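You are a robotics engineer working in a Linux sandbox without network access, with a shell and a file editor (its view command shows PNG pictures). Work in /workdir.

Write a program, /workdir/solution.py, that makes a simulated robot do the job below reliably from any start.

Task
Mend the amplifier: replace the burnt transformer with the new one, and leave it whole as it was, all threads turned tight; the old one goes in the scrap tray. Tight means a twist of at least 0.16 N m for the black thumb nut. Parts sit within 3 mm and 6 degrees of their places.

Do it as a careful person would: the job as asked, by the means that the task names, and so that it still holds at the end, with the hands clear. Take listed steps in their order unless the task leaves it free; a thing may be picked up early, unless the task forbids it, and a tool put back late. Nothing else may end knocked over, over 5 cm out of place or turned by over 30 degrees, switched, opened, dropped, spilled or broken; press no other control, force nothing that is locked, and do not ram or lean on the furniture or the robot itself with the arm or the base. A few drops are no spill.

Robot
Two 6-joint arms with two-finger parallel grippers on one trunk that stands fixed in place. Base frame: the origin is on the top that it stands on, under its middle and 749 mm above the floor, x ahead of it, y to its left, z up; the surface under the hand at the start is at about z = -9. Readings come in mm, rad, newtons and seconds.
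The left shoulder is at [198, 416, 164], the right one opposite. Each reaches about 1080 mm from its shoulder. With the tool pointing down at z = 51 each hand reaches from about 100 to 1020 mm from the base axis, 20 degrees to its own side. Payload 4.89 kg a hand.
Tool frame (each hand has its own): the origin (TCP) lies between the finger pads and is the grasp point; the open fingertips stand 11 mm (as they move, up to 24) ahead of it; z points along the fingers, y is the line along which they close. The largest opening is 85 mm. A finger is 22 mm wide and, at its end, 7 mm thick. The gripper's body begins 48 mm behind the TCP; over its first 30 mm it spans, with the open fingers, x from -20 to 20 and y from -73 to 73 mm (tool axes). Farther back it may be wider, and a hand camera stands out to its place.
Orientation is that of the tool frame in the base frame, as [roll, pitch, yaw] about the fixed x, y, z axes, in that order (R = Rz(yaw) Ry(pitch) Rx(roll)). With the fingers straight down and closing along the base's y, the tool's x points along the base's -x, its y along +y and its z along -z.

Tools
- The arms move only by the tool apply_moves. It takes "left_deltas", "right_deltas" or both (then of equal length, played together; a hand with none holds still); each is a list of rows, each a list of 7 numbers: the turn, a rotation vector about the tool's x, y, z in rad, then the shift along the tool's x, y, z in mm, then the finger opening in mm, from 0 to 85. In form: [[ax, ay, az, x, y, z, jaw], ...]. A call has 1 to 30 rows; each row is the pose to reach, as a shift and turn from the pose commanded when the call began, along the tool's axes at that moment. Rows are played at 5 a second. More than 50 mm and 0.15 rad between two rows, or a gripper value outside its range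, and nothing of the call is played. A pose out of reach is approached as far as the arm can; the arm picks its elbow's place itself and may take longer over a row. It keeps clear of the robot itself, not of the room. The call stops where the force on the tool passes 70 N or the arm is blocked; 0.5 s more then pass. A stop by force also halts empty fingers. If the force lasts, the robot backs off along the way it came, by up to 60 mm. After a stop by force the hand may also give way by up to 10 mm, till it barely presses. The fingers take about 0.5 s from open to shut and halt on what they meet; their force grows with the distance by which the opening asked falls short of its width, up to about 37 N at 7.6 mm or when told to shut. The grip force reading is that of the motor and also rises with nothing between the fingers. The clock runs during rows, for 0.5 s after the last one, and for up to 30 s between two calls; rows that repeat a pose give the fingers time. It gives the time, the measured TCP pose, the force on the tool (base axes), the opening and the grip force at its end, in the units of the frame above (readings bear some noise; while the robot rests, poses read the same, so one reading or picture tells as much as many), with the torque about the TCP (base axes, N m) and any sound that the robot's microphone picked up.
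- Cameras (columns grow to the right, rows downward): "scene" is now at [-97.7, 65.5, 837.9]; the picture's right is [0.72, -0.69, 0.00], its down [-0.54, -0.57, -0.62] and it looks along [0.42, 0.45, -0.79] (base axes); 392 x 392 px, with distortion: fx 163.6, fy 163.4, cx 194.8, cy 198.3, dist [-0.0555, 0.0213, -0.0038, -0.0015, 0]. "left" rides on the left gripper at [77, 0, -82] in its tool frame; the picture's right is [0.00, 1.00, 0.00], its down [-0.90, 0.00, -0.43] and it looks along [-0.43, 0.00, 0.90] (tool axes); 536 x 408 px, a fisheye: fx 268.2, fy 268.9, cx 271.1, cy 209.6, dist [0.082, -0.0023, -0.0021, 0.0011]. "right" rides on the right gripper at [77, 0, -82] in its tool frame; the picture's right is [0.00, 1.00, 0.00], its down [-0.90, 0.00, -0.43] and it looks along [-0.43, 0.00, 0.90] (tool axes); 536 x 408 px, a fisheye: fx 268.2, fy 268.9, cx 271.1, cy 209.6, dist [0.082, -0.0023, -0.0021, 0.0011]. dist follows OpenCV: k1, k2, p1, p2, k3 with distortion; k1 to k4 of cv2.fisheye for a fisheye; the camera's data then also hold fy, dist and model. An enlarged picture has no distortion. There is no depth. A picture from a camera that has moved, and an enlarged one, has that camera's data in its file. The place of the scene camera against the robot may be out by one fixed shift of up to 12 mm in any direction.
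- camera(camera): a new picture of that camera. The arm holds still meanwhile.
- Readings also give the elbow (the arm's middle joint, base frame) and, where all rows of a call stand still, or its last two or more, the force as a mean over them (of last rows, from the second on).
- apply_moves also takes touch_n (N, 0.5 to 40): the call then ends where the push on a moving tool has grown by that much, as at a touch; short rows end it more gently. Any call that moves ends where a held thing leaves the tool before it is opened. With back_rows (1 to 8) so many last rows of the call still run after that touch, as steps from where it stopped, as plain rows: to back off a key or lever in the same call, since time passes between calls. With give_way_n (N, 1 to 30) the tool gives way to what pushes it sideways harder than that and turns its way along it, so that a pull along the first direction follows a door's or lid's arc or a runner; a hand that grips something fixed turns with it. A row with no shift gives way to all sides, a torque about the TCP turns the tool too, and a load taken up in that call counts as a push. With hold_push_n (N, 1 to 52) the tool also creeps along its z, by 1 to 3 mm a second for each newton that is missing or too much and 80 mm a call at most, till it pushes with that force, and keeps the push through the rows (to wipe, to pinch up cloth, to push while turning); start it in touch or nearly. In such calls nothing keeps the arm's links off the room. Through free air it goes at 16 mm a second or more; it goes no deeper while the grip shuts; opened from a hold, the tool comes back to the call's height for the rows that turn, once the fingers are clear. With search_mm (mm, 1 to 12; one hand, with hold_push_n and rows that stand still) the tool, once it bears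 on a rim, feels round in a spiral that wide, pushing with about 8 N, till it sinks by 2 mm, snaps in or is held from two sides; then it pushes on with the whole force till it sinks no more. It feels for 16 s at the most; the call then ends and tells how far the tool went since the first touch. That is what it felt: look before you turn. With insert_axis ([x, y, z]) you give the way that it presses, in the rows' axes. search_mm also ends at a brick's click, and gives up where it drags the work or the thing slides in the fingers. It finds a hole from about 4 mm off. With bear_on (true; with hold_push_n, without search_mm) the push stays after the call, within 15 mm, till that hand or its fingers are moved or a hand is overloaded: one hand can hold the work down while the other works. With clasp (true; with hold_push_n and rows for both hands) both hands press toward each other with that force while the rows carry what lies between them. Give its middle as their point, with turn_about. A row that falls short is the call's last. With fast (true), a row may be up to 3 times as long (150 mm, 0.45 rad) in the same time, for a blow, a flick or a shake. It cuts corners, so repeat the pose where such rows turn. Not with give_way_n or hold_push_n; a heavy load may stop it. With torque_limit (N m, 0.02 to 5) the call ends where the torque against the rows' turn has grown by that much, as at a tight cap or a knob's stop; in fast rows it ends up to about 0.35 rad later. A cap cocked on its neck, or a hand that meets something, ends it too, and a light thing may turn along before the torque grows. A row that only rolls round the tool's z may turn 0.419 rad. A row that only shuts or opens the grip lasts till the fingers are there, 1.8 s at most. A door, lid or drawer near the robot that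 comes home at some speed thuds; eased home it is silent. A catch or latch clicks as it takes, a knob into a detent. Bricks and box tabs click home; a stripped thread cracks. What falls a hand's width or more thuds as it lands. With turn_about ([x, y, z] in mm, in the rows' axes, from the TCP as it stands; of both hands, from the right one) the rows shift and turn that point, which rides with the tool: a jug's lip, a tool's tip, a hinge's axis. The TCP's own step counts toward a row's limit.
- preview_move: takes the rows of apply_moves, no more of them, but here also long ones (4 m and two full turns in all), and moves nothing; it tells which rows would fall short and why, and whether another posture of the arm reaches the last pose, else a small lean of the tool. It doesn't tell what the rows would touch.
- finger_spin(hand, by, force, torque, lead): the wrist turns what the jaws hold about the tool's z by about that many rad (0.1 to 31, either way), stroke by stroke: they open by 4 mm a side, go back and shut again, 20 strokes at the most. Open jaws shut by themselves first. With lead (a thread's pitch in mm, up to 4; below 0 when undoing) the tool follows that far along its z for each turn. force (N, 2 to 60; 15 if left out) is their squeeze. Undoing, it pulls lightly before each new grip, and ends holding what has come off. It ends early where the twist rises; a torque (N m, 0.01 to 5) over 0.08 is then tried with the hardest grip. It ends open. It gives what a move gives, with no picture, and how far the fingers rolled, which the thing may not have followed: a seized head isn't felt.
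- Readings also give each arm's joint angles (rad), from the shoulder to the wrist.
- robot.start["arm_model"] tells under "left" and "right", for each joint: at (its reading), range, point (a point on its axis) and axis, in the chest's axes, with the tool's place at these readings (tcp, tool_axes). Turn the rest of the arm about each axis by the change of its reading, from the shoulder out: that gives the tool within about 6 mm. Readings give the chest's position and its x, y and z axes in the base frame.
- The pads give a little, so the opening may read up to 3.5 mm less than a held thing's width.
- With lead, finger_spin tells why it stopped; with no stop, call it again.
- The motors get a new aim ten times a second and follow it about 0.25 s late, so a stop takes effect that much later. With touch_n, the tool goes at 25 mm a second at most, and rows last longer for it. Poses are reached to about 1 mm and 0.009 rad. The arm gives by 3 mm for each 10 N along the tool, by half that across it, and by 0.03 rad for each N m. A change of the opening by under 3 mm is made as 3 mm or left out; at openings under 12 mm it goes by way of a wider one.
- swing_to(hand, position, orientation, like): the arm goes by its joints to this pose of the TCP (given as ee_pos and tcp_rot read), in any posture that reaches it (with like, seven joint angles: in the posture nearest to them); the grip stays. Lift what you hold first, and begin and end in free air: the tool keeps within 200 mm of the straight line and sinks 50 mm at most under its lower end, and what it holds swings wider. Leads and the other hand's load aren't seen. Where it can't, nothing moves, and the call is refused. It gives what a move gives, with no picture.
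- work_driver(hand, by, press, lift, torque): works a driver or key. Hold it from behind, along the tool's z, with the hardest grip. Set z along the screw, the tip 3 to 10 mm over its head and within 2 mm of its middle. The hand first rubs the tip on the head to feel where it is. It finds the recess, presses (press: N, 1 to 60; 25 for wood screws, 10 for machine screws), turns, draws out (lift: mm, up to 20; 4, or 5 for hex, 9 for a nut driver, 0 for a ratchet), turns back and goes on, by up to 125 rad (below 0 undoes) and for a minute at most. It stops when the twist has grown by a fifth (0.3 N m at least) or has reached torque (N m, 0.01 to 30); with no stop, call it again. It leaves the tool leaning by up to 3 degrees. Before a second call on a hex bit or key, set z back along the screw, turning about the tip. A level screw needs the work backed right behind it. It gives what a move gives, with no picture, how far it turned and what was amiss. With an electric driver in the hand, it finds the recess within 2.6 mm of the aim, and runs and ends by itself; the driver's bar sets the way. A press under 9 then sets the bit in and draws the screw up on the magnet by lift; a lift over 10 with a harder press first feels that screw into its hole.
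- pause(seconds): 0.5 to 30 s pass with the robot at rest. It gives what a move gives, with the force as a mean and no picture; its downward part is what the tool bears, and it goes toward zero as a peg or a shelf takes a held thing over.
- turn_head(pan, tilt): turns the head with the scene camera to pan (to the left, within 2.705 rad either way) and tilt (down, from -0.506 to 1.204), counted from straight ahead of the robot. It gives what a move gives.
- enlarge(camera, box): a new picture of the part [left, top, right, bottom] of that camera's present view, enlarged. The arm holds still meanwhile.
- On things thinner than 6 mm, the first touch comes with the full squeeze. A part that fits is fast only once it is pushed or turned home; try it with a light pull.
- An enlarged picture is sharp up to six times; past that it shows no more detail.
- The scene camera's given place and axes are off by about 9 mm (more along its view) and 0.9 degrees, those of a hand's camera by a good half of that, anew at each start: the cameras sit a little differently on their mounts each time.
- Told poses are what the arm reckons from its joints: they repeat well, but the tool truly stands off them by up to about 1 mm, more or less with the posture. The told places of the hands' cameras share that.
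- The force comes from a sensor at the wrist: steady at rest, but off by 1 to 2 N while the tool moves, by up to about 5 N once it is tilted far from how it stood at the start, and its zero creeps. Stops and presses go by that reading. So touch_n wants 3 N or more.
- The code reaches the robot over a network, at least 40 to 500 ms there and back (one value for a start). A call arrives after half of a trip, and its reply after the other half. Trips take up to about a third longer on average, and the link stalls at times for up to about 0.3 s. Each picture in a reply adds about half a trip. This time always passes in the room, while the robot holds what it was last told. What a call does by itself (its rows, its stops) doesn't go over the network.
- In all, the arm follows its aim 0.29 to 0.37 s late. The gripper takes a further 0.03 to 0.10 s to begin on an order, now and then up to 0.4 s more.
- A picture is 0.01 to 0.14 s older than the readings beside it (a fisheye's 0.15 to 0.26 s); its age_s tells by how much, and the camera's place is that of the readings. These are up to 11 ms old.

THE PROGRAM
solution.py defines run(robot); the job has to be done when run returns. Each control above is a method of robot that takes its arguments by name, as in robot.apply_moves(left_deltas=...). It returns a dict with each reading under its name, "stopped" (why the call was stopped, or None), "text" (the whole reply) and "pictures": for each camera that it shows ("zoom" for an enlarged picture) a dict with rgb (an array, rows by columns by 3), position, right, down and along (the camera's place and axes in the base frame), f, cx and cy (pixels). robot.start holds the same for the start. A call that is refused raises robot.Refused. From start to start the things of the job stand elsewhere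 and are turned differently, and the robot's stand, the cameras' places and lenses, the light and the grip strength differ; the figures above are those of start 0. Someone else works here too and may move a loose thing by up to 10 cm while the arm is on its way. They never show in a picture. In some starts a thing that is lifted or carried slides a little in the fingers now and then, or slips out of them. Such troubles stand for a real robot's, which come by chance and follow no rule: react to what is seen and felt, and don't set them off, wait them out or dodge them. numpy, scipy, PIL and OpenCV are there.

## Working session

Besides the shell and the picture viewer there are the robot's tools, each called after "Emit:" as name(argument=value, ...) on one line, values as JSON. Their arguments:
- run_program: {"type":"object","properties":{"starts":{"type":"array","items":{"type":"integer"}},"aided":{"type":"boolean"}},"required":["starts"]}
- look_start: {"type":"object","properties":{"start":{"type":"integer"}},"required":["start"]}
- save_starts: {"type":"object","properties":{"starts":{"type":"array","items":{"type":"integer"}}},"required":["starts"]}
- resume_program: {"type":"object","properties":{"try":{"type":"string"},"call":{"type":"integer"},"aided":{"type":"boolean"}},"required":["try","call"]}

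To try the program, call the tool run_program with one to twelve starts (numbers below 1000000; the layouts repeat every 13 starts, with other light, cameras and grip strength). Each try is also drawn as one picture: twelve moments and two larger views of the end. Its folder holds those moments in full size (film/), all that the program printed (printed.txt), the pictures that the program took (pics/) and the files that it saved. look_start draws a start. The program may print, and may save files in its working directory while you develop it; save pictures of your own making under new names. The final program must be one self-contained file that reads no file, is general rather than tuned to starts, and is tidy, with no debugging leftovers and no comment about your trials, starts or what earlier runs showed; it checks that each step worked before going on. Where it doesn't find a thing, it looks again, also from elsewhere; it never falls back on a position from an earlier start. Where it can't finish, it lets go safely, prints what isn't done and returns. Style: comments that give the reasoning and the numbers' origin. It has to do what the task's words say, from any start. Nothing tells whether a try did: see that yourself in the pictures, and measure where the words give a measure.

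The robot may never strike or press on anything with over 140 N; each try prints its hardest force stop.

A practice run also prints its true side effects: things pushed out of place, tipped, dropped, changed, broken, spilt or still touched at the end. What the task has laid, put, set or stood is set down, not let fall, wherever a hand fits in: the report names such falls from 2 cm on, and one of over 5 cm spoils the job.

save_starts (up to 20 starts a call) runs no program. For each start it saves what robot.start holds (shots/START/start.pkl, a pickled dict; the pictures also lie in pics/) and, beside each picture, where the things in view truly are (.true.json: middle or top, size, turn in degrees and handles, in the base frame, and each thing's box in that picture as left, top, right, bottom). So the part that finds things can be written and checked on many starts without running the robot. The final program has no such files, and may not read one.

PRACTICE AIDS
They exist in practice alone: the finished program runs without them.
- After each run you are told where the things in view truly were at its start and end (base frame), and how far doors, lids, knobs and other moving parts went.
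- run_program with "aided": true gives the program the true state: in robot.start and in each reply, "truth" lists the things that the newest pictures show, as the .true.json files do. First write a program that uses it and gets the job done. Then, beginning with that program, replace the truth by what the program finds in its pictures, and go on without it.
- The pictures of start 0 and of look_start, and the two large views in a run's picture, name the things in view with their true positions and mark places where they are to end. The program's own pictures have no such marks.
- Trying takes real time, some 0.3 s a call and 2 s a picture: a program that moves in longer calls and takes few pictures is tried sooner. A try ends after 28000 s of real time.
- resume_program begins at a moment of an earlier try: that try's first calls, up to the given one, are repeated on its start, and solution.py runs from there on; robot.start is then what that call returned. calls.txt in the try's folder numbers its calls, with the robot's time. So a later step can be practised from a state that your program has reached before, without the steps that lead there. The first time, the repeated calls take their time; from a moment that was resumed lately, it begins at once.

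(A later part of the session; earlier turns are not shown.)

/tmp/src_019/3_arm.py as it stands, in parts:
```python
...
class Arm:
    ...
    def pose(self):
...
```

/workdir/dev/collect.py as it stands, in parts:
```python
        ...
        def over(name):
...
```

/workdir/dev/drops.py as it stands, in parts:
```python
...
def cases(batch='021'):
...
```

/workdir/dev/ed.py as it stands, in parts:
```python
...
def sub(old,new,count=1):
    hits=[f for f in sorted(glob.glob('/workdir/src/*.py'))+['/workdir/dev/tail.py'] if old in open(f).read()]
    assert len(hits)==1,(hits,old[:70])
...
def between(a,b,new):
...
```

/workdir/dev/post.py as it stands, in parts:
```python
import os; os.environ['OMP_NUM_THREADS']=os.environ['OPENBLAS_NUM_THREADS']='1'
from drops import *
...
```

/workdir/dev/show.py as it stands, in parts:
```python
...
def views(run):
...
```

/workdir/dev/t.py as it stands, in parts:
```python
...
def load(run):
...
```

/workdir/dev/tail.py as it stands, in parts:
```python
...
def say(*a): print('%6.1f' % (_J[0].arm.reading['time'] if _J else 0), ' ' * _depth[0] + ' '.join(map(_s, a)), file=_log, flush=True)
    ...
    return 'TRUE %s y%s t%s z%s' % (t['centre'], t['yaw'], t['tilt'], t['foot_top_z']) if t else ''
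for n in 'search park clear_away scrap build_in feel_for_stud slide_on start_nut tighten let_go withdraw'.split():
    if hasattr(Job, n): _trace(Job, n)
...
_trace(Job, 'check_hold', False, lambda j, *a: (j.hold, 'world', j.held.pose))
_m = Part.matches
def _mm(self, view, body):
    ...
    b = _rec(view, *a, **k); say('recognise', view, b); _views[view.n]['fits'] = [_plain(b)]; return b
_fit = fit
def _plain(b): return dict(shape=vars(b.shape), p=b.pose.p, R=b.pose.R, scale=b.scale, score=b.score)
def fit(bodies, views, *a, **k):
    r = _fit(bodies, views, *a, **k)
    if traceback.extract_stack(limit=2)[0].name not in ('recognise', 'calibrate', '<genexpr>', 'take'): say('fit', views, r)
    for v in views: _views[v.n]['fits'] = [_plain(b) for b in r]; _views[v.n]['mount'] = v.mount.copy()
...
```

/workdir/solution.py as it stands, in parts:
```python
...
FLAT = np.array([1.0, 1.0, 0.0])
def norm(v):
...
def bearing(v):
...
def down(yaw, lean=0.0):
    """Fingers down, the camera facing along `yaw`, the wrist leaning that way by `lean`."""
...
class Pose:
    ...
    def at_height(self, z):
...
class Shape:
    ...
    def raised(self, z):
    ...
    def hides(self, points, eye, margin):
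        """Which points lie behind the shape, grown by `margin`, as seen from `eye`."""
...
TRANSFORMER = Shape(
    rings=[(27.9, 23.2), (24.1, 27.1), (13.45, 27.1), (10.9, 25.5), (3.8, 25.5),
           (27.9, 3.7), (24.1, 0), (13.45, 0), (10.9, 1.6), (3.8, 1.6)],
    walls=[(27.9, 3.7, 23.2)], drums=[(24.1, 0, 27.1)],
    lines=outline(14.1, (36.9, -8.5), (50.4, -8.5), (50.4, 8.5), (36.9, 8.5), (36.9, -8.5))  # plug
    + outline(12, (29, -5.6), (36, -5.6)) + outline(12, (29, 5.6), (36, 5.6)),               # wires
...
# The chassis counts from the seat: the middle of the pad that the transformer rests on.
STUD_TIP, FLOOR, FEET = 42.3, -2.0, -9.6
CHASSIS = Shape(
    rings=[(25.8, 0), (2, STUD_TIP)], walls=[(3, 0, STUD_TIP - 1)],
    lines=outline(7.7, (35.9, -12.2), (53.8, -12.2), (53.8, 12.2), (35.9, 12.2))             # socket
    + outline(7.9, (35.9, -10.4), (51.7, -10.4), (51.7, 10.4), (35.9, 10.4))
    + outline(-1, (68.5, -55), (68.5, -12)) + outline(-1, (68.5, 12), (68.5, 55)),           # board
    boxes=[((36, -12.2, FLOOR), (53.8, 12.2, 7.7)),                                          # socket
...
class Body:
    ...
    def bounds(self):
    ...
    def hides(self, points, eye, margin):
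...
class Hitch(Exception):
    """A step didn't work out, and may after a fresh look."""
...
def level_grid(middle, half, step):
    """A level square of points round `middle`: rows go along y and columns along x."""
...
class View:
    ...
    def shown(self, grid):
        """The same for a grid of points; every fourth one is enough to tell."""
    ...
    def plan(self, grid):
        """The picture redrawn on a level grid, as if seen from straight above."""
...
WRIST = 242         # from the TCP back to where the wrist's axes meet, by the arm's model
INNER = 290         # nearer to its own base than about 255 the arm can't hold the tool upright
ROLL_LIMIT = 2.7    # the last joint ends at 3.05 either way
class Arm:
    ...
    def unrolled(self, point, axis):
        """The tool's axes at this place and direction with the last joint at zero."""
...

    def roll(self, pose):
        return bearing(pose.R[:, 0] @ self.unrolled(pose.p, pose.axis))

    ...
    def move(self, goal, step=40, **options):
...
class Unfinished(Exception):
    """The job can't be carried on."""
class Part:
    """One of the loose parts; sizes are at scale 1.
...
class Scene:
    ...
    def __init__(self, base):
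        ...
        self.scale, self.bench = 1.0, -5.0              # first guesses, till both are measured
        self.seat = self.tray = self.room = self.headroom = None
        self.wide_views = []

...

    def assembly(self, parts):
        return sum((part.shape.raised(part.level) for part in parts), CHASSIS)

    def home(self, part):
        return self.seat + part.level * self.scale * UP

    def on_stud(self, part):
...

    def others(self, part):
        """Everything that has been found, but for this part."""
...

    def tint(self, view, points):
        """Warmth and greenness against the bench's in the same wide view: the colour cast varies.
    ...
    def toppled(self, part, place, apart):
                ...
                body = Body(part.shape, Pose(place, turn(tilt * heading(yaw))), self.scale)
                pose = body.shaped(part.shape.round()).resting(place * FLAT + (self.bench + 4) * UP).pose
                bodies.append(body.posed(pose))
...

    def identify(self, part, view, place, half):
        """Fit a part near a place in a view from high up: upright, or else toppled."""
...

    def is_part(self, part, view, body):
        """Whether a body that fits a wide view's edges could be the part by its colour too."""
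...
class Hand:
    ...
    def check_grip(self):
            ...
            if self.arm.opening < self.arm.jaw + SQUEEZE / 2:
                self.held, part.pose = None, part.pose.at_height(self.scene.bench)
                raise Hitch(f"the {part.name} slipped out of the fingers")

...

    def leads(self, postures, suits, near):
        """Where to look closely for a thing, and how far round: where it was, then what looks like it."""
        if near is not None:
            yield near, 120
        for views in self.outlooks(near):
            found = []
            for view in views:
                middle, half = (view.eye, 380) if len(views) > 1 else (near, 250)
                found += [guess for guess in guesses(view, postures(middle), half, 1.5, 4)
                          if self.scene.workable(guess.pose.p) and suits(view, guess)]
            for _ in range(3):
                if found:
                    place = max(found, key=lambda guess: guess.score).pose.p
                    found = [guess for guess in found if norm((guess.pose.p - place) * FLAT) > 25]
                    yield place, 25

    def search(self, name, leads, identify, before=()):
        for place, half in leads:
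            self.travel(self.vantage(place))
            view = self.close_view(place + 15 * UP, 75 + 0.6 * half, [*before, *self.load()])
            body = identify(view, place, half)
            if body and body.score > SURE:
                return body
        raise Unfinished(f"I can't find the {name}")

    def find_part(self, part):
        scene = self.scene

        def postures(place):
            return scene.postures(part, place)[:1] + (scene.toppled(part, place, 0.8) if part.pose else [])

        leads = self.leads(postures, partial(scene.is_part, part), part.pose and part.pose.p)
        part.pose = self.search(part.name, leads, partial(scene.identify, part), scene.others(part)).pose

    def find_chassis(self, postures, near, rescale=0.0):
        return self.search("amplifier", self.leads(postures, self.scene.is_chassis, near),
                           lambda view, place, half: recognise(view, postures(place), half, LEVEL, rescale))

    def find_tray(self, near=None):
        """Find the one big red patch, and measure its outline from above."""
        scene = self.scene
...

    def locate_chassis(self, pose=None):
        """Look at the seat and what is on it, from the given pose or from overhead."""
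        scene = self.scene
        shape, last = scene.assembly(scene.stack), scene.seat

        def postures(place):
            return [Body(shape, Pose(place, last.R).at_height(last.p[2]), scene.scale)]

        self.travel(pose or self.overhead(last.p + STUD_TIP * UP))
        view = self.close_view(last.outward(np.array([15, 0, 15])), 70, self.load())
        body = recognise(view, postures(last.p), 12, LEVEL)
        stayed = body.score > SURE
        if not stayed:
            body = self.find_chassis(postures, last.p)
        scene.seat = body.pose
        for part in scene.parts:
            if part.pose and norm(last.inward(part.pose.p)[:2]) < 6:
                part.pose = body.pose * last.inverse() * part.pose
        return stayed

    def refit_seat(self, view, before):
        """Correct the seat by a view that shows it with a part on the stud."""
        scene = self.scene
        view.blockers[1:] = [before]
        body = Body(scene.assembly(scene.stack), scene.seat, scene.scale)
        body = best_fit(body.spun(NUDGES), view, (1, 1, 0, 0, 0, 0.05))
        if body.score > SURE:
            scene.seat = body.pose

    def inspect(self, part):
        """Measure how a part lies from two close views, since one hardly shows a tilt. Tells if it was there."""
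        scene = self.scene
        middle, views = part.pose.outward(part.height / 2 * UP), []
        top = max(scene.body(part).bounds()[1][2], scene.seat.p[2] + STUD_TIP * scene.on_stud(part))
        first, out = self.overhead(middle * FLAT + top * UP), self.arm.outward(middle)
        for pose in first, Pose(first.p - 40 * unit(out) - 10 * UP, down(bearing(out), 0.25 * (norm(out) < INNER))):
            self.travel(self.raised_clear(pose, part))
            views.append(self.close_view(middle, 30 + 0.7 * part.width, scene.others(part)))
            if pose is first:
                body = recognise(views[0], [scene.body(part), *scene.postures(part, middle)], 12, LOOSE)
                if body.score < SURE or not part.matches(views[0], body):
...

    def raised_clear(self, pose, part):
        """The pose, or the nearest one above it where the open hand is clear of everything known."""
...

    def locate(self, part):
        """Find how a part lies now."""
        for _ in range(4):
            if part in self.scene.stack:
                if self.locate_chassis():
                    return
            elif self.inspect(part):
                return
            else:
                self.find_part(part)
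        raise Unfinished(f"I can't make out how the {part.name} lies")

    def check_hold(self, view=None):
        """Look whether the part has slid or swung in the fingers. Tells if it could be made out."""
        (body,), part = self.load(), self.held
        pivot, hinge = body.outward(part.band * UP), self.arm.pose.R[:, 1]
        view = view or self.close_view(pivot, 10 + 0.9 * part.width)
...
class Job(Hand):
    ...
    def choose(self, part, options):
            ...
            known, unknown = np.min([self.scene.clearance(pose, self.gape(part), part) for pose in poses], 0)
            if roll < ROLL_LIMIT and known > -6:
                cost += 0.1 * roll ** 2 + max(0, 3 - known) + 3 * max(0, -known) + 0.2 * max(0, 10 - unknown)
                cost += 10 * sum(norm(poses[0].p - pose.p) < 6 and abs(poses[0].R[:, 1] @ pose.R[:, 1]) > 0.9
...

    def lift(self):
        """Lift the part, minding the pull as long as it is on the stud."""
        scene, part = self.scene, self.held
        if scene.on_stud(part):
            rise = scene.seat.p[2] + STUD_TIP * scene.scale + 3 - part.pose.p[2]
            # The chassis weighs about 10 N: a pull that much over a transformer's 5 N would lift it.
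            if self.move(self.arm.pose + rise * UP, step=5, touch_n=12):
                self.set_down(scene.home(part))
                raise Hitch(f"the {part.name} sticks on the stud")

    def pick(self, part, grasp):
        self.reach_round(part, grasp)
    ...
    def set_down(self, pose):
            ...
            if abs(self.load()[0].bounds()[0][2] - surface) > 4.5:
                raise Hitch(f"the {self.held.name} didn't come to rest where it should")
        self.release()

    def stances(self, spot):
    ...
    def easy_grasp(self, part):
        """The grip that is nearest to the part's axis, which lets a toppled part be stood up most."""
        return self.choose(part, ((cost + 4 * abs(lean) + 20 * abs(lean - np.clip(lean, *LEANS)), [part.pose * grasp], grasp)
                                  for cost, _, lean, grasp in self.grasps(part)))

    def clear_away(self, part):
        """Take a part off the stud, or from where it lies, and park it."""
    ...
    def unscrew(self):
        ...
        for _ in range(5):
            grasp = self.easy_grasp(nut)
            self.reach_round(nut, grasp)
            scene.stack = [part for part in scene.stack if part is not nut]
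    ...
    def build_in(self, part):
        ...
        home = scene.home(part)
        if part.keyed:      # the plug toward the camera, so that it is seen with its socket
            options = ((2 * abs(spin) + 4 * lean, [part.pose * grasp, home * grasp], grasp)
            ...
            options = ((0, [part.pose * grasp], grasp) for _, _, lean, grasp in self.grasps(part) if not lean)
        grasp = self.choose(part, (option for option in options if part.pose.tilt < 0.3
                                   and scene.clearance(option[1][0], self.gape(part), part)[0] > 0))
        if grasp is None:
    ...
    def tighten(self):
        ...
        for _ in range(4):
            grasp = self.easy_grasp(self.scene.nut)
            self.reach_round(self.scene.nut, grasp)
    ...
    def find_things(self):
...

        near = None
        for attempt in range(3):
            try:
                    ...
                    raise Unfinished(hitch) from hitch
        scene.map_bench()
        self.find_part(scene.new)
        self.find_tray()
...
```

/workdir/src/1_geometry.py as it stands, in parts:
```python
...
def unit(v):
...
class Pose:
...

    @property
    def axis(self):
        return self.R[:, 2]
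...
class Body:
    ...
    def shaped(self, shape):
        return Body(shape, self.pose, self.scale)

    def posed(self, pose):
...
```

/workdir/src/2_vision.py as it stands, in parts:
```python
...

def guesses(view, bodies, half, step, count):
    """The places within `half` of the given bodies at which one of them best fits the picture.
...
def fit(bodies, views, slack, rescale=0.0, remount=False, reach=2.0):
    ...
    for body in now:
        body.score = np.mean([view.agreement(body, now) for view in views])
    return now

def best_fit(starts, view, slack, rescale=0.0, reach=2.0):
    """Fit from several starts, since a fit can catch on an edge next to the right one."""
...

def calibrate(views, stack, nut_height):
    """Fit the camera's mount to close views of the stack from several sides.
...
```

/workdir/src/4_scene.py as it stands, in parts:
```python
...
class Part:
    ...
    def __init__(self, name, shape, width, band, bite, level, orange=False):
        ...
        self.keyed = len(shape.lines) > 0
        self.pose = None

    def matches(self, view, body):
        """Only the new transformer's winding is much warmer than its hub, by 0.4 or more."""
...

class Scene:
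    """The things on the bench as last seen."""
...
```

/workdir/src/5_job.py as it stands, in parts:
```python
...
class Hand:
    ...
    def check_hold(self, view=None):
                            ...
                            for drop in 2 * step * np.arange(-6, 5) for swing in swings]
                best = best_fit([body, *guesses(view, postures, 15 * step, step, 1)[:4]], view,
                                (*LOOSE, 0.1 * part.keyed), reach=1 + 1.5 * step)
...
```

```bash
cd /workdir && ./py - <<'E'
from ed import *
between('def best_fit(','def calibrate(','''def best_fit(starts, views, slack, rescale=0.0, reach=2.0):
    """Fit from several starts, since a fit can catch on an edge next to the right one."""
    fits = [fit([start], views, slack, rescale, reach=reach)[0] for start in starts]
    return max(fits, key=lambda body: body.score)


def agreement(body, views, give=0.0):
    return np.mean([view.agreement(body, give=give) for view in views])


def find_round(view, bodies, half, slack, rescale=0.0, step=0.7):
    """The best fit of a thing's round edges within `half` of the given postures.

    The edges of the nearest posture have to be right to about `step`.
    """
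    shape = bodies[0].shape
    starts = [guess.shaped(shape.round()) for guess in guesses(view, bodies, half, step, 1)]
    return best_fit(starts[:3 + len(bodies) // 20], [view], [*slack, 0], rescale, 1 + 1.5 * step).shaped(shape)


def find_turn(body, views, slack, rescale=0.0, within=180):
    """Turn a body about its axis, by up to `within` degrees, till its straight edges fit too."""
    shape = body.shape
    if not len(shape.lines):
        return body
    body = max(body.shaped(shape.straight()).spun(np.arange(-within, within, 1.5)),
               key=lambda body: agreement(body, views, give=0.7))
    body = best_fit(body.shaped(shape).spun(NUDGES), views, [*slack, 0.05], rescale)
    # It is only as sure as the weaker of its place and its turn.
    body.score = min(body.score, agreement(body.shaped(shape.straight()), views) + 0.1)
    return body


def triangulate(body, views):
    """Fit a body that was found in the first of two views to both: one alone hardly shows depth or tilt."""
    shape, ray = body.shape, unit(body.pose.p - views[0].eye)
    body = max((body.shaped(shape.round()).posed(body.pose + depth * ray) for depth in range(-14, 15)),
               key=lambda body: agreement(body, views, give=0.5))
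    tilted, = fit([body], views, (*LOOSE, 0))
    flat, = fit([body.posed(body.pose.levelled())], views, (3, 3, 3, 0, 0, 0))
    # A free tilt always fits a little better, so it has to earn its place.
    if tilted.score > flat.score + 0.05:
        return find_turn(tilted.shaped(shape), views, LOOSE)
    return find_turn(flat.shaped(shape), views, LEVEL)


''')
sub('''        body.score = np.mean([view.agreement(body, now) for view in views])''','''        body.score = agreement(body, views, now)''')
sub('''def agreement(body, views, give=0.0):
    return np.mean([view.agreement(body, give=give) for view in views])


''','')
sub('''def guesses(view''','''def agreement(body, views, others=(), give=0.0):
    return np.mean([view.agreement(body, others, give) for view in views])


def guesses(view''')
sub('''        return Body(shape, self.pose, self.scale)
''','''        return Body(shape, self.pose, self.scale, self.score)
''')
sub('''    @property
    def axis(self):''','''    def levelled(self):
        """The nearest pose with its z axis plumb, either way up."""
        return Pose(self.p, turn(self.yaw * UP) @ turn([np.pi * (self.axis[2] < 0), 0, 0]))

    @property
    def axis(self):''')
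sub('''1)[:4]], view,''','''1)[:4]], [view],''')
between('    def matches(self','class Scene','''    def turned_over(self, body):
        return body.posed(body.pose * Pose(2 * self.band * body.scale * UP, turn([np.pi, 0, 0])))

    def matches(self, view, body):
        """Check by its colours what edges can't tell: which transformer it is, or which side of the disc."""
        underside = body.inward(view.eye)[2] < self.band
        face = self.height * (not underside) * UP
        if self.shape is DISC:      # the rubber has under half the brightness of steel, bench or chassis
            shade = sample(view.image, view.project(body.outward(12 * CIRCLE + face)))
            return (np.median(shade) < np.percentile(view.image, 75) - 0.65) == underside
        if self.keyed and np.sin(body.pose.tilt) < 0.5:     # the new winding is warmer than its hub by 0.45 or more
            winding, hub = (view.tint(body.outward(radius * CIRCLE + face))[:, 0] for radius in (22, 7.5))
            return (np.percentile(winding, 70) - np.median(hub) > 0.25) == self.orange
        return True

    def measure(self, body, views):
        """Fit it to two close views, either way up if it may have turned over. Gives the body, or None."""
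        bodies = [triangulate(start, views) for start in [body, self.turned_over(body)][:1 + self.fallen]]
        bodies = [body for body in bodies if body.score > SURE and self.matches(views[0], body)]
        # The way up that accounts for more of the picture's edges, beyond what chance gives, is the right one.
        return max(bodies, key=lambda body: (body.score - 0.3) * len(views[0].edges(body)[0]), default=None)


''')
sub('''        self.pose = None

    def turned''','''        self.pose, self.fallen = None, False

    def turned''')
E
cat > dev/post2.py <<'E'
import os; os.environ['OMP_NUM_THREADS']=os.environ['OPENBLAS_NUM_THREADS']='1'
from drops import *
from multiprocessing import Pool
cv2.setNumThreads(1)
C=list(cases()); 
def job(i):
    c=C[i]; sc,p=c['sc'],c['part']; out=c['name']+' t%d:'%c['tilt']; p.fallen=True
    for v in c['close']: v.blockers+= [Body(sc.assembly(sc.stack),sc.seat,sc.scale)]
    v=c['close'][2]; V=c['close'][:2]
    place=c['c']+[6,-5,0]; post=sc.postures(p,place)[2:3]+sc.toppled(p,place,0.25)
    post=[b.posed(b.pose+(c['c'][2]+3-b.outward(p.height/2*UP)[2])*UP) for b in post]
    b=find_round(v,post,28,LOOSE,step=max(p.width/30,1.0))
    b=find_round(V[0],[b.posed(b.pose+dz*UP) for dz in range(-21,22,6)]+sc.postures(p,b.outward(p.height/2*UP)),15,LOOSE)
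    out+=' q%.2f'%b.score
    for s in (b,p.turned_over(b)):
        t=triangulate(s,V); out+=' (t%d q%.2f n%d %s)'%(np.degrees(t.pose.tilt),t.score,len(V[0].edges(t)[0]),'+' if p.matches(V[0],t) else '-')
    m=p.measure(b,V)
    if p is sc.disc:
        face=p.height*(b.inward(V[0].eye)[2]>p.band)*UP; out+=' shade %.2f'%(np.median(sample(V[0].image,V[0].project(b.outward(12*CIRCLE+face))))-np.percentile(V[0].image,75))
    return out+(' OK' if m and abs(np.degrees(m.pose.tilt)-c['tilt'])<8 else ' <<<<<<')
with Pool(2) as P: print('\n'.join(sorted(P.map(job,range(len(C))),key=lambda s:s[3:6])))
E
./py dev/post2.py
```

```text
117disc t0: q0.89 (t0 q0.88 n229 +) (t180 q0.74 n233 -) shade 0.11 OK
119disc t180: q0.88 (t179 q0.83 n242 -) (t0 q0.77 n238 +) shade -0.60 <<<<<<
120disc t0: q0.87 (t0 q0.83 n273 +) (t180 q0.68 n243 -) shade 0.05 OK
121disc t71: q0.55 (t109 q0.52 n276 +) (t71 q0.29 n296 -) shade -0.77 <<<<<<
122disc t42: q0.84 (t42 q0.81 n307 +) (t135 q0.55 n282 -) shade -0.53 OK
123disc t7: q0.89 (t0 q0.84 n238 +) (t179 q0.74 n242 -) shade 0.24 OK
124disc t51: q0.84 (t51 q0.80 n299 +) (t124 q0.61 n277 -) shade -0.41 OK
117new t15: q0.89 (t14 q0.90 n536 +) (t165 q0.70 n531 +) OK
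119new t9: q0.88 (t170 q0.70 n491 +) (t8 q0.88 n530 +) OK
120new t17: q0.90 (t16 q0.90 n580 +) (t162 q0.60 n540 +) OK
121new t19: q0.88 (t161 q0.66 n538 +) (t18 q0.78 n588 +) OK
122new t28: q0.87 (t28 q0.88 n569 +) (t151 q0.56 n534 +) OK
123new t57: q0.78 (t57 q0.72 n571 +) (t122 q0.53 n537 +) OK
124new t14: q0.86 (t14 q0.84 n577 +) (t165 q0.47 n532 +) OK
117nut t180: q0.86 (t180 q0.75 n221 +) (t0 q0.70 n157 +) OK
118nut t180: q0.84 (t180 q0.72 n240 +) (t0 q0.69 n194 +) OK
119nut t180: q0.90 (t180 q0.78 n220 +) (t0 q0.79 n157 +) OK
120nut t180: q0.78 (t0 q0.74 n165 +) (t180 q0.73 n227 +) OK
121nut t180: q0.73 (t180 q0.75 n239 +) (t0 q0.65 n164 +) OK
122nut t180: q0.78 (t180 q0.74 n259 +) (t0 q0.70 n181 +) OK
123nut t180: q0.89 (t180 q0.74 n243 +) (t0 q0.72 n194 +) OK
124nut t180: q0.81 (t179 q0.70 n257 +) (t0 q0.65 n178 +) OK
117old t90: q0.70 (t90 q0.40 n599 +) (t89 q0.69 n551 +) OK
119old t0: q0.89 (t0 q0.86 n494 +) (t179 q0.70 n439 +) OK
120old t90: q0.59 (t89 q0.59 n569 +) (t90 q0.39 n554 +) OK
121old t10: q0.81 (t9 q0.81 n574 +) (t170 q0.66 n532 +) OK
122old t17: q0.82 (t17 q0.79 n569 +) (t162 q0.44 n526 +) OK
123old t50: q0.67 (t50 q0.70 n542 +) (t129 q0.56 n493 +) OK
124old t10: q0.72 (t9 q0.72 n571 +) (t170 q0.59 n529 +) OK
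```

```bash
cd /workdir && ./py - <<'E'
from show import *
import re
out=[]
for run in sorted(glob.glob('runs/01[89]_*')):
    V=views(run[5:]); log=open(run+'/log.txt').read()
    for a,b in re.findall(r'fit \(V(\d+) V(\d+)\)',log):
        v=V[int(a)]; body=v.fits[0]
        if abs(body.shape.rings[:,0].max()-21.2)<.1:
            out.append(np.median(sample(v.image,v.project(body.outward(12*CIRCLE+8.7*UP))))-np.percentile(v.image,[50,75]))
out=np.array(out); print(len(out)); print(np.sort(out,0)[:8].T)
from drops import *
c=[c for c in cases() if c['name']=='119disc'][0]; v=c['close'][0]
print(np.median(sample(v.image,v.project(c['c']+12*CIRCLE+4*UP)))-np.percentile(v.image,[50,75]))
E
```

```text
39
[[-0.03 -0.03 -0.01  0.01  0.03  0.03  0.11  0.12]
 [-0.11 -0.11 -0.11 -0.11 -0.1  -0.1  -0.02 -0.01]]
[-0.28 -0.6 ]
```

```bash
cd /workdir && ./py - <<'E'
from t import *
s=pickle.load(open('shots/0/start.pkl','rb')); m=s['arm_model']['left']
for p,a in zip(m['point'],m['axis']): print(p,a)
print(m['tcp'])
E
```

```text
[60.0, 420.0, 0.0] [0.0, 0.0, -1.0]
[197.9, 416.1, 0.0] [-0.9996, 0.0285, 0.0]
[197.9, 416.1, 0.0] [0.0, 0.0, 0.0]
[67.2, 428.6, 424.9] [-0.9996, 0.0285, 0.0]
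[78.4, 819.9, 405.3] [0.9996, -0.0285, 0.0]
[205.3, 816.3, 405.3] [0.0285, 0.9996, -0.0001]
[208.1, 916.2, 305.3] [0.0005, 0.0001, 1.0]
[208.1, 916.2, 163.2]
```

```bash
cd /workdir && ./py - <<'E'
from ed import *
between('    def matches(self','    def measure(self','''    def matches(self, view, body):
        """Check by its colours what edges can't tell: which transformer it is, or which side of the disc."""
        eye = body.inward(view.eye)
        if len(view.edges(body)[0]) < 0.5 * len(body.shape.edges(eye, 1.5)[0]):
            return False    # a mostly hidden body fits any stray edge
        if np.sin(body.pose.tilt) > 0.5:
            return True     # only the part that fell can lie so, and its face is in shade
        underside = eye[2] < self.band
        face = self.height * (not underside) * UP
        if self.keyed:      # the new winding is warmer than its hub by 0.45 or more, the burnt one by 0.1
            winding, hub = (view.tint(body.outward(radius * CIRCLE + face))[:, 0] for radius in (22, 7.5))
            return (np.percentile(winding, 70) - np.median(hub) > 0.25) == self.orange
        if self.shape is DISC and self.fallen:      # its steel is as bright as what is round it, its rubber 0.6 less
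            shade = sample(view.image, view.project(body.outward(12 * CIRCLE + face)))
            return (np.percentile(view.image, 75) - np.median(shade) > 0.3) == underside
        return True

''')
sub('''    def roll(self, pose):''','''    def forearm(self, pose):
        """The place of the first wrist joint, which comes down when the tool leans toward the base."""
        return pose.p - WRIST * pose.axis + 100 * self.unrolled(pose.p, pose.axis)[:, 0]

    def roll(self, pose):''')
sub('''        self.seat = self.tray = self.room = self.headroom = None
''','''        self.seat = self.tray = self.room = self.headroom = self.untouched = None
''')
between('    def assembly(self','    def home(','''    def assembly(self, parts):
        """The chassis with these parts on its stud, each at its own height where that is known."""
        return sum((part.shape.raised(self.seat.inward(part.pose.p)[2] / self.scale if part.pose else part.level)
                    for part in parts), CHASSIS)

''')
between('    def identify(self','    def is_part','''    def identify(self, part, view, place):
        """Fit a part near a place in a view from high up, however it lies."""
        postures = self.postures(part, place) + (self.toppled(part, place, 0.25) if part.fallen else [])
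        body = find_round(view, postures, 28, LOOSE, step=max(1, part.width / 30 * part.fallen))
        return body if part.matches(view, body) else None

    def changes(self, part, view):
        """Places in and round the chassis that look different from how they did at first."""
        step, first, first_seat = 1.5, *self.untouched
        local = level_grid(CHASSIS_MIDDLE, 170, step)
        grid = self.seat.outward(local)
        now, then = view.plan(grid), first.plan(first_seat.outward(local))
        counted = view.shown(grid)
        now -= np.median((now - then)[counted], 0)      # exposure and colour cast differ
        for body in [Body(TRANSFORMER, self.seat, self.scale), *self.loose(part)]:
            counted &= ~body.hides(grid.reshape(-1, 3), view.eye, 2).reshape(counted.shape)
        # Against the neighbouring cells too, so that an edge that has crept a little doesn't count.
        change = np.maximum(now - cv2.dilate(then, None), cv2.erode(then, None) - now).max(2)
        change = cv2.GaussianBlur(np.clip(change / 0.3, 0, 1) * counted, (0, 0), part.width / 4 / step)
        for _ in range(3):
            _, strength, _, cell = cv2.minMaxLoc(change)
            cv2.circle(change, cell, round(0.7 * part.width / step), 0, -1)
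            if strength > 0.15:     # the steel disc on the steel floor still gives 0.25
                yield grid[cell[::-1]]

''')
sub('place * FLAT + (self.bench + 4) * UP','place * FLAT + (self.bench + 8) * UP')
between('    def others(self','    def tint(self, view','''    def loose(self, part):
        return [self.body(other) for other in self.parts if other is not part and other.pose]

    def others(self, part):
        """Everything that has been found, but for this part."""
        chassis = [Body(CHASSIS, self.seat, self.scale)] if self.seat else []
        return self.loose(part) + chassis + [self.tray] * bool(self.tray)

''')
sub('''STUD_TIP, FLOOR, FEET = 42.3, -2.0, -9.6
''','''STUD_TIP, FLOOR, FEET = 42.3, -2.0, -9.6
CHASSIS_MIDDLE = np.array([45.0, 0.0, 8.0])
''')
between('    def leads(self','    def find_tray','''    def leads(self, postures, suits, near):
        """Places worth a close look, where a wide view has the edges and colours of a thing."""
        for views in self.outlooks(near):
            found = []
            for view in views:
                middle, half = (view.eye, 380) if len(views) > 1 else (near, 250)
                found += [guess for guess in guesses(view, postures(middle), half, 1.5, 6)
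                          if self.scene.workable(guess.pose.p) and suits(view, guess)]
            for _ in range(4):
                if found:
                    place = max(found, key=lambda guess: guess.score).pose.p
                    found = [guess for guess in found if norm((guess.pose.p - place) * FLAT) > 25]
                    yield place

    def high_view(self, place, radius, before=()):
        self.travel(self.vantage(place))
        return self.close_view(place + 10 * UP, radius, [*before, *self.load()])

    def chassis_view(self):
        """All of the chassis from over the stud, where the stack hides nothing."""
        self.travel(self.vantage(self.scene.seat.p))
        return self.close_view(self.scene.seat.outward(CHASSIS_MIDDLE), 165)

    def part_leads(self, part):
        scene, near = self.scene, part.pose and part.pose.p

        def postures(place):
            return scene.postures(part, place)[:1] + (scene.toppled(part, place, 0.8) if part.fallen else [])

        if part.fallen and norm(near - scene.seat.outward(CHASSIS_MIDDLE)) < 300:
            yield from scene.changes(part, self.chassis_view())
            yield scene.seat.p
        yield from self.leads(postures, partial(scene.is_part, part), near)

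    def find_part(self, part):
        for place in self.part_leads(part):
            view = self.high_view(place, 45 + 0.7 * part.width, self.scene.others(part))
            body = self.scene.identify(part, view, place)
            if body and body.score > SURE and self.inspect(part, body):
                return
        raise Unfinished(f"I can't find the {part.name}")

    def find_chassis(self, postures, near, rescale=0.0):
        """The best fit of the chassis in one of its `postures` at some place, or None."""
        for place in self.leads(postures, self.scene.is_chassis, near):
            view = self.high_view(place, 90)
            body = find_turn(find_round(view, postures(place), 25, LEVEL, rescale), [view], LEVEL, rescale)
            if body.score > SURE:
                return body
        return None

''')
between('    def locate_chassis(self','    def raised_clear','''    def locate_chassis(self, pose=None):
        """Look at the seat and what is on it, from the given pose or from overhead.

        Tells if it was there. If not, it is sought, and then wants another such look.
        """
        scene, last = self.scene, self.scene.seat
        riders = [part for part in scene.parts if part is not self.held and scene.on_stud(part)]

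        def postures(place):
            return [Body(scene.assembly(riders), Pose(place, last.R).at_height(last.p[2]), scene.scale)]

        self.travel(pose or self.overhead(last.p + STUD_TIP * UP))
        view = self.close_view(last.outward(np.array([15, 0, 15])), 70, self.load())
        body = find_turn(find_round(view, postures(last.p), 12, LEVEL), [view], LEVEL)
        stayed = body.score > SURE
        body = body if stayed else self.find_chassis(postures, last.p)
        if body:
            scene.move_seat(body.pose, riders)
        return stayed

    def refit_seat(self, view, part):
        """If this body of a part sits on the stud, correct the seat by the same view."""
        scene = self.scene
        view.blockers[1:] = [part]
        body = Body(scene.assembly(scene.stack), Pose(part.pose.p, scene.seat.R).at_height(scene.seat.p[2]), scene.scale)
        body = find_turn(body, [view], (1, 1, 0, 0, 0), within=21)
        if body.score > SURE:
            scene.move_seat(body.pose, scene.stack)

    def inspect(self, part, guess):
        """Measure a part from two close views. Tells if it was about where the guess has it."""
        scene = self.scene
        middle = guess.outward(part.height / 2 * UP)
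        out = self.arm.outward(middle)

        def look(pose):
            self.travel(self.raised_clear(pose, part))
            return self.close_view(middle, 30 + 0.7 * part.width, scene.others(part))

        pose = self.overhead(middle * FLAT + max(guess.bounds()[1][2], scene.bench + 45 * part.fallen) * UP)
        first = look(pose)
        heights = range(-24, 25, 6) if part.fallen else [0]     # a view from high up tells the height poorly
        postures = [guess.posed(guess.pose + z * UP) for z in heights] + scene.postures(part, middle)
        body = find_round(first, postures, 15, LOOSE)
        if body.score < SURE:
            return False
        second = look(Pose(pose.p - 40 * unit(out) - 15 * UP, down(bearing(out), 0.25 * (norm(out) < INNER))))
        body = part.measure(body, [first, second])
        if body is None or not -4 < body.bounds()[0][2] - scene.bench < 65:
            return False
        part.pose, part.fallen = body.pose, body.pose.tilt > 0.3
        if norm((part.pose.p - scene.seat.p) * FLAT) < 25 and not part.fallen:
            self.refit_seat(first, body)
        return True

''')
between('    def locate(self, part)','    def check_hold','''    def locate(self, part):
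        """Find how a part lies now."""
        scene = self.scene
        if part in scene.stack:
            if not (self.locate_chassis() or self.locate_chassis()):
                raise Unfinished("I can't find the amplifier")
        elif not self.inspect(part, scene.body(part)):
            # One that was left on the stud has most likely been moved with the whole amplifier.
            if scene.on_stud(part) and not part.fallen:
                self.locate_chassis()
                if self.inspect(part, scene.body(part)):
                    return
            part.fallen = True
            self.find_part(part)

''')
sub('''                self.held, part.pose = None, part.pose.at_height(self.scene.bench)
''','''                self.held, part.pose, part.fallen = None, part.pose.at_height(self.scene.bench), True
''')
between('        near = None\n        for attempt','        scene.map_bench()\n        self.find_part','''        stack = None
        for attempt in range(3):
            stack = self.find_chassis(sizes, stack and stack.pose.p, rescale=0.05)
            if stack is None:
                raise Unfinished("I can't find the amplifier")
            try:
                self.measure_stack(stack)
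                break
            except Hitch:
                self.mount[:] = 0
                if attempt == 2:
                    raise
        scene.untouched = self.chassis_view(), scene.seat
''')
between('    def lift(self','    def pick(self','''    def lift(self):
        """Lift the part clear of the stud or of what is round it, minding the pull."""
        scene, part, start = self.scene, self.held, self.held.pose
        rise = scene.seat.p[2] + STUD_TIP * scene.scale + 4 - self.load()[0].bounds()[0][2]
        # A transformer weighs under 5 N, and a pull of 7 N more would begin to lift the chassis.
        if rise > 1 and self.move(self.arm.pose + rise * UP, step=5, touch_n=7 + 5 * part.keyed):
            self.set_down(start)
            raise Hitch(f"the {part.name} doesn't come free")

''')
sub('''            if roll < ROLL_LIMIT and known > -6:
                cost += 0.1 * roll ** 2 + max(0, 3 - known) + 3 * max(0, -known) + 0.2 * max(0, 10 - unknown)''',
'''            if roll < ROLL_LIMIT and known > -6 and self.arm.forearm(poses[0])[2] > self.scene.bench + 110:
                cost += 0.1 * roll ** 2 + max(0, 3 - known) + 4 * max(0, -known) + 0.2 * max(0, 10 - unknown)''')
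sub('''((cost + 4 * abs(lean) + 20 * abs(lean - np.clip(lean, *LEANS)), [part.pose * grasp], grasp)''','''((cost + 2 * abs(lean) + 4 * abs(lean - np.clip(lean, *LEANS)), [part.pose * grasp], grasp)''')
sub('''                raise Hitch(f"the {self.held.name} didn't come to rest where it should")
''','''                raise Hitch(f"the {self.held.name} didn't come to rest where it should")
        self.held.fallen |= self.held.pose.tilt > 0.3
''')
sub('''        if part.keyed:      # the plug toward the camera''','''        if part.fallen:
            options = ()
        elif part.keyed:    # the plug toward the camera''')
sub('''(option for option in options if part.pose.tilt < 0.3
                                   and scene''','''(option for option in options
                                   if scene''')
# spinning needs a plumb grip
sub('''            grasp = self.easy_grasp(nut)
''','''            grasp = self.plumb_grasp(nut)
''')
sub('''grasp = self.easy_grasp(self.scene.nut)''','''grasp = self.plumb_grasp(self.scene.nut)''')
sub('''    def clear_away(self''','''    def plumb_grasp(self, nut):
        """A grip along the stud, for turning the nut."""
        nut.pose = nut.pose.levelled()
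        return self.choose(nut, ((0, [nut.pose * grasp], grasp) for _, _, lean, grasp in self.grasps(nut) if not lean))

    def clear_away(self''')
s=open('dev/tail.py').read()
i=s.index('_m = Part.matches'); j=s.index('_fit = fit')
s=s[:i]+'''_fr = find_round
def find_round(view, *a, **k):
    b = _fr(view, *a, **k); say('recognise', view, b); _views[view.n]['fits'] = [_plain(b)]; return b
_tr = triangulate
def triangulate(body, views):
    b = _tr(body, views); say('triang', views, b); return b
_ms = Part.measure
def _msr(self, body, views):
    b = _ms(self, body, views)
    for v in views: _views[v.n]['fits'] = [_plain(b)] if b else []
    return b
Part.measure = _msr
'''+s[j:]
s=s.replace("not in ('recognise', 'calibrate', '<genexpr>', 'take')","in ('reach_round', 'slide_on')").replace("'search park","'find_part find_chassis park")
open('dev/tail.py','w').write(s)
E
sed -i 's/build_in|search|/build_in|find_part|find_chassis|/; s/s\/> search (\[a-z\]+).\*\/?\\1\//s\/> find_(part )?([a-z]+).*\/?\\2\//' hs; grep -n 'recognise\|self.search' src/*; ./build inject; python3 -m pyflakes solution.py 2>&1 | head
```

```text
1761 solution.py
python3.13: No module named pyflakes
```

Emit:
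run_program(starts=[112,114,115,116], aided=true)

```text
start 112: the program ran to its end; ended at 85 s after 48 calls; force stops 0; side effects: none; picture: runs/022_start112/film.png
truly, at the start (base frame, mm): amplifier chassis middle [195.0, 685.0, 22.0], turned -34.0 degrees; new transformer middle [225.0, 444.0, 9.0], turned -74.0 degrees; clamp disc middle [153.0, 723.0, 38.0], turned -34.0 degrees; black thumb nut middle [153.0, 723.0, 51.0], turned 157.0 degrees; burnt transformer middle [163.0, 717.0, 19.0], turned -34.0 degrees; scrap tray top [279.0, 284.0, -1.0], turned 96.0 degrees; scrap tray middle [279.0, 284.0, 7.0], turned -84.0 degrees
truly, at the end (base frame, mm): amplifier chassis middle [195.0, 685.0, 22.0], turned -34.0 degrees; new transformer middle [225.0, 444.0, 9.0], turned -74.0 degrees; clamp disc middle [153.0, 723.0, 38.0], turned -34.0 degrees; black thumb nut middle [153.0, 723.0, 51.0], turned 157.0 degrees; burnt transformer middle [163.0, 717.0, 19.0], turned -34.0 degrees; scrap tray top [279.0, 284.0, -1.0], turned 96.0 degrees; dimmer switch middle [261.0, -388.0, 21.0], turned -81.0 degrees; blue battery middle [260.0, -463.0, 12.0], turned -85.0 degrees; lantern deck middle [384.0, -500.0, 11.0], turned -76.0 degrees; blue battery middle [259.0, -533.0, 12.0], turned 81.0 degrees
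~~~~^^^^^^^^^^^^^^^^^^^^^^
  File "solution.py", line 293, in sample
    return cv2.remap(image, grid, None, cv2.INTER_LINEAR, borderMode=cv2.BORDER_REPLICATE)
           ~~~~~~~~~^^^^^^^^^^^^^^^^^^^^^^^^^^^^^^^^^^^^^^^^^^^^^^^^^^^^^^^^^^^^^^^^^^^^^^
cv2.error: OpenCV(4.12.0) /io/opencv/modules/imgproc/src/imgwarp.cpp:694: error: (-215:Assertion failed) !ssize.empty() in function 'remapBilinear'

start 114: the program ran to its end; ended at 83 s after 47 calls; force stops 0; side effects: none; picture: runs/022_start114/film.png
truly, at the start (base frame, mm): amplifier chassis middle [463.0, 462.0, 22.0], turned -96.0 degrees; new transformer middle [239.0, 350.0, 9.0], turned -179.0 degrees; clamp disc middle [478.0, 517.0, 38.0], turned -96.0 degrees; black thumb nut middle [478.0, 517.0, 51.0], turned -25.0 degrees; burnt transformer middle [477.0, 505.0, 19.0], turned -96.0 degrees; scrap tray top [212.0, 72.0, -2.0], turned 18.0 degrees; amplifier leaflet middle [620.0, 152.0, 134.0], turned -127.0 degrees; scrap tray middle [212.0, 72.0, 6.0], turned -162.0 degrees
truly, at the end (base frame, mm): amplifier chassis middle [463.0, 462.0, 22.0], turned -96.0 degrees; new transformer middle [239.0, 350.0, 9.0], turned -179.0 degrees; clamp disc middle [478.0, 517.0, 38.0], turned -96.0 degrees; black thumb nut middle [478.0, 517.0, 51.0], turned -25.0 degrees; burnt transformer middle [477.0, 505.0, 19.0], turned -96.0 degrees; scrap tray top [212.0, 72.0, -2.0], turned 18.0 degrees; amplifier leaflet middle [620.0, 152.0, 134.0], turned -127.0 degrees
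~~~~^^^^^^^^^^^^^^^^^^^^^^
  File "solution.py", line 293, in sample
    return cv2.remap(image, grid, None, cv2.INTER_LINEAR, borderMode=cv2.BORDER_REPLICATE)
           ~~~~~~~~~^^^^^^^^^^^^^^^^^^^^^^^^^^^^^^^^^^^^^^^^^^^^^^^^^^^^^^^^^^^^^^^^^^^^^^
cv2.error: OpenCV(4.12.0) /io/opencv/modules/imgproc/src/imgwarp.cpp:694: error: (-215:Assertion failed) !ssize.empty() in function 'remapBilinear'

start 115: the program ran to its end; ended at 81 s after 46 calls; force stops 0; side effects: none; picture: runs/022_start115/film.png
truly, at the start (base frame, mm): amplifier chassis middle [243.0, 598.0, 22.0], turned -36.0 degrees; new transformer middle [301.0, 396.0, 10.0], turned -11.0 degrees; clamp disc middle [206.0, 635.0, 37.0], turned -36.0 degrees; black thumb nut middle [206.0, 635.0, 48.0], turned -36.0 degrees; burnt transformer middle [215.0, 629.0, 20.0], turned -36.0 degrees; scrap tray top [125.0, 244.0, 1.0], turned -153.0 degrees
truly, at the end (base frame, mm): amplifier chassis middle [243.0, 598.0, 22.0], turned -36.0 degrees; new transformer middle [301.0, 396.0, 10.0], turned -11.0 degrees; clamp disc middle [206.0, 635.0, 37.0], turned -36.0 degrees; black thumb nut middle [206.0, 635.0, 48.0], turned -36.0 degrees; burnt transformer middle [215.0, 629.0, 20.0], turned -36.0 degrees; scrap tray top [125.0, 244.0, 1.0], turned -153.0 degrees; amplifier leaflet middle [527.0, 431.0, 120.0], turned -92.0 degrees; dimmer switch middle [254.0, -525.0, 26.0], turned -78.0 degrees; scrap tray middle [125.0, 244.0, 9.0], turned 27.0 degrees
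~~~~^^^^^^^^^^^^^^^^^^^^^^
  File "solution.py", line 293, in sample
    return cv2.remap(image, grid, None, cv2.INTER_LINEAR, borderMode=cv2.BORDER_REPLICATE)
           ~~~~~~~~~^^^^^^^^^^^^^^^^^^^^^^^^^^^^^^^^^^^^^^^^^^^^^^^^^^^^^^^^^^^^^^^^^^^^^^
cv2.error: OpenCV(4.12.0) /io/opencv/modules/imgproc/src/imgwarp.cpp:694: error: (-215:Assertion failed) !ssize.empty() in function 'remapBilinear'

start 116: the program ran to its end; ended at 89 s after 48 calls; force stops 0; side effects: none; picture: runs/022_start116/film.png
truly, at the start (base frame, mm): amplifier chassis middle [310.0, 690.0, 16.0], turned -96.0 degrees; new transformer middle [302.0, 469.0, 4.0], turned -47.0 degrees; clamp disc middle [324.0, 741.0, 31.0], turned -96.0 degrees; black thumb nut middle [324.0, 741.0, 43.0], turned -74.0 degrees; burnt transformer middle [322.0, 730.0, 14.0], turned -96.0 degrees; scrap tray top [225.0, 199.0, -5.0], turned 90.0 degrees; scrap tray middle [225.0, 199.0, 3.0], turned -90.0 degrees
truly, at the end (base frame, mm): amplifier chassis middle [310.0, 690.0, 16.0], turned -96.0 degrees; new transformer middle [302.0, 469.0, 4.0], turned -47.0 degrees; clamp disc middle [324.0, 741.0, 31.0], turned -96.0 degrees; black thumb nut middle [324.0, 741.0, 43.0], turned -74.0 degrees; burnt transformer middle [322.0, 730.0, 14.0], turned -96.0 degrees; scrap tray top [225.0, 199.0, -5.0], turned 90.0 degrees; amplifier leaflet middle [543.0, 560.0, 131.0], turned -88.0 degrees; dimmer switch middle [316.0, -378.0, 17.0], turned -77.0 degrees; blue battery middle [320.0, -453.0, 8.0], turned -81.0 degrees; blue battery middle [325.0, -523.0, 8.0], turned 85.0 degrees; lantern deck middle [447.0, -480.0, 9.0], turned -72.0 degrees
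~~~~^^^^^^^^^^^^^^^^^^^^^^
  File "solution.py", line 293, in sample
    return cv2.remap(image, grid, None, cv2.INTER_LINEAR, borderMode=cv2.BORDER_REPLICATE)
           ~~~~~~~~~^^^^^^^^^^^^^^^^^^^^^^^^^^^^^^^^^^^^^^^^^^^^^^^^^^^^^^^^^^^^^^^^^^^^^^
cv2.error: OpenCV(4.12.0) /io/opencv/modules/imgproc/src/imgwarp.cpp:694: error: (-215:Assertion failed) !ssize.empty() in function 'remapBilinear'
```

```bash
cd /workdir && grep -A14 Traceback runs/022_start112/log.txt | grep ' in ' | awk '{print $NF}' | tr '\n' ' '; ./py - <<'E'
from ed import *
sub('''        scene.untouched = self.chassis_view(), scene.seat
        scene.map_bench()
''','''        scene.map_bench()
        scene.untouched = self.chassis_view(), scene.seat
''')
E
./build inject
```

```text
run run g find_things chassis_view 1761 solution.py
```

Emit:
run_program(starts=[112,114], aided=true)

```text
start 112: the program ran to its end; ended at 121 s after 71 calls; force stops 0; side effects: none; picture: runs/023_start112/film.png
truly, at the start (base frame, mm): amplifier chassis middle [195.0, 685.0, 22.0], turned -34.0 degrees; new transformer middle [225.0, 444.0, 9.0], turned -74.0 degrees; clamp disc middle [153.0, 723.0, 38.0], turned -34.0 degrees; black thumb nut middle [153.0, 723.0, 51.0], turned 157.0 degrees; burnt transformer middle [163.0, 717.0, 19.0], turned -34.0 degrees; scrap tray top [279.0, 284.0, -1.0], turned 96.0 degrees; scrap tray middle [279.0, 284.0, 7.0], turned -84.0 degrees
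truly, at the end (base frame, mm): amplifier chassis middle [195.0, 685.0, 22.0], turned -34.0 degrees; new transformer middle [225.0, 444.0, 9.0], turned -74.0 degrees; clamp disc middle [153.0, 723.0, 38.0], turned -34.0 degrees; black thumb nut middle [153.0, 723.0, 51.0], turned 157.0 degrees; burnt transformer middle [163.0, 717.0, 19.0], turned -34.0 degrees; scrap tray top [279.0, 284.0, -1.0], turned 96.0 degrees; dimmer switch middle [261.0, -388.0, 21.0], turned -81.0 degrees; blue battery middle [260.0, -463.0, 12.0], turned -85.0 degrees; lantern deck middle [384.0, -500.0, 11.0], turned -76.0 degrees; blue battery middle [259.0, -533.0, 12.0], turned 81.0 degrees
 "solution.py", line 1211, in locate
    if not (self.locate_chassis() or self.locate_chassis()):
            ~~~~~~~~~~~~~~~~~~~^^
  File "solution.py", line 1672, in g
    try: r = f(self, *a, **k)
             ~^^^^^^^^^^^^^^^
  File "solution.py", line 1163, in locate_chassis
    scene.move_seat(body.pose, riders)
    ^^^^^^^^^^^^^^^
AttributeError: 'Scene' object has no attribute 'move_seat'

start 114: the program ran to its end; ended at 117 s after 71 calls; force stops 0; side effects: none; picture: runs/023_start114/film.png
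truly, at the start (base frame, mm): amplifier chassis middle [463.0, 462.0, 22.0], turned -96.0 degrees; new transformer middle [239.0, 350.0, 9.0], turned -179.0 degrees; clamp disc middle [478.0, 517.0, 38.0], turned -96.0 degrees; black thumb nut middle [478.0, 517.0, 51.0], turned -25.0 degrees; burnt transformer middle [477.0, 505.0, 19.0], turned -96.0 degrees; scrap tray top [212.0, 72.0, -2.0], turned 18.0 degrees; amplifier leaflet middle [620.0, 152.0, 134.0], turned -127.0 degrees; scrap tray middle [212.0, 72.0, 6.0], turned -162.0 degrees
truly, at the end (base frame, mm): amplifier chassis middle [463.0, 462.0, 22.0], turned -96.0 degrees; new transformer middle [239.0, 350.0, 9.0], turned -179.0 degrees; clamp disc middle [478.0, 517.0, 38.0], turned -96.0 degrees; black thumb nut middle [478.0, 517.0, 51.0], turned -25.0 degrees; burnt transformer middle [477.0, 505.0, 19.0], turned -96.0 degrees; scrap tray top [212.0, 72.0, -2.0], turned 18.0 degrees; amplifier leaflet middle [620.0, 152.0, 134.0], turned -127.0 degrees
 "solution.py", line 1211, in locate
    if not (self.locate_chassis() or self.locate_chassis()):
            ~~~~~~~~~~~~~~~~~~~^^
  File "solution.py", line 1672, in g
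    try: r = f(self, *a, **k)
             ~^^^^^^^^^^^^^^^
  File "solution.py", line 1163, in locate_chassis
    scene.move_seat(body.pose, riders)
    ^^^^^^^^^^^^^^^
AttributeError: 'Scene' object has no attribute 'move_seat'
```

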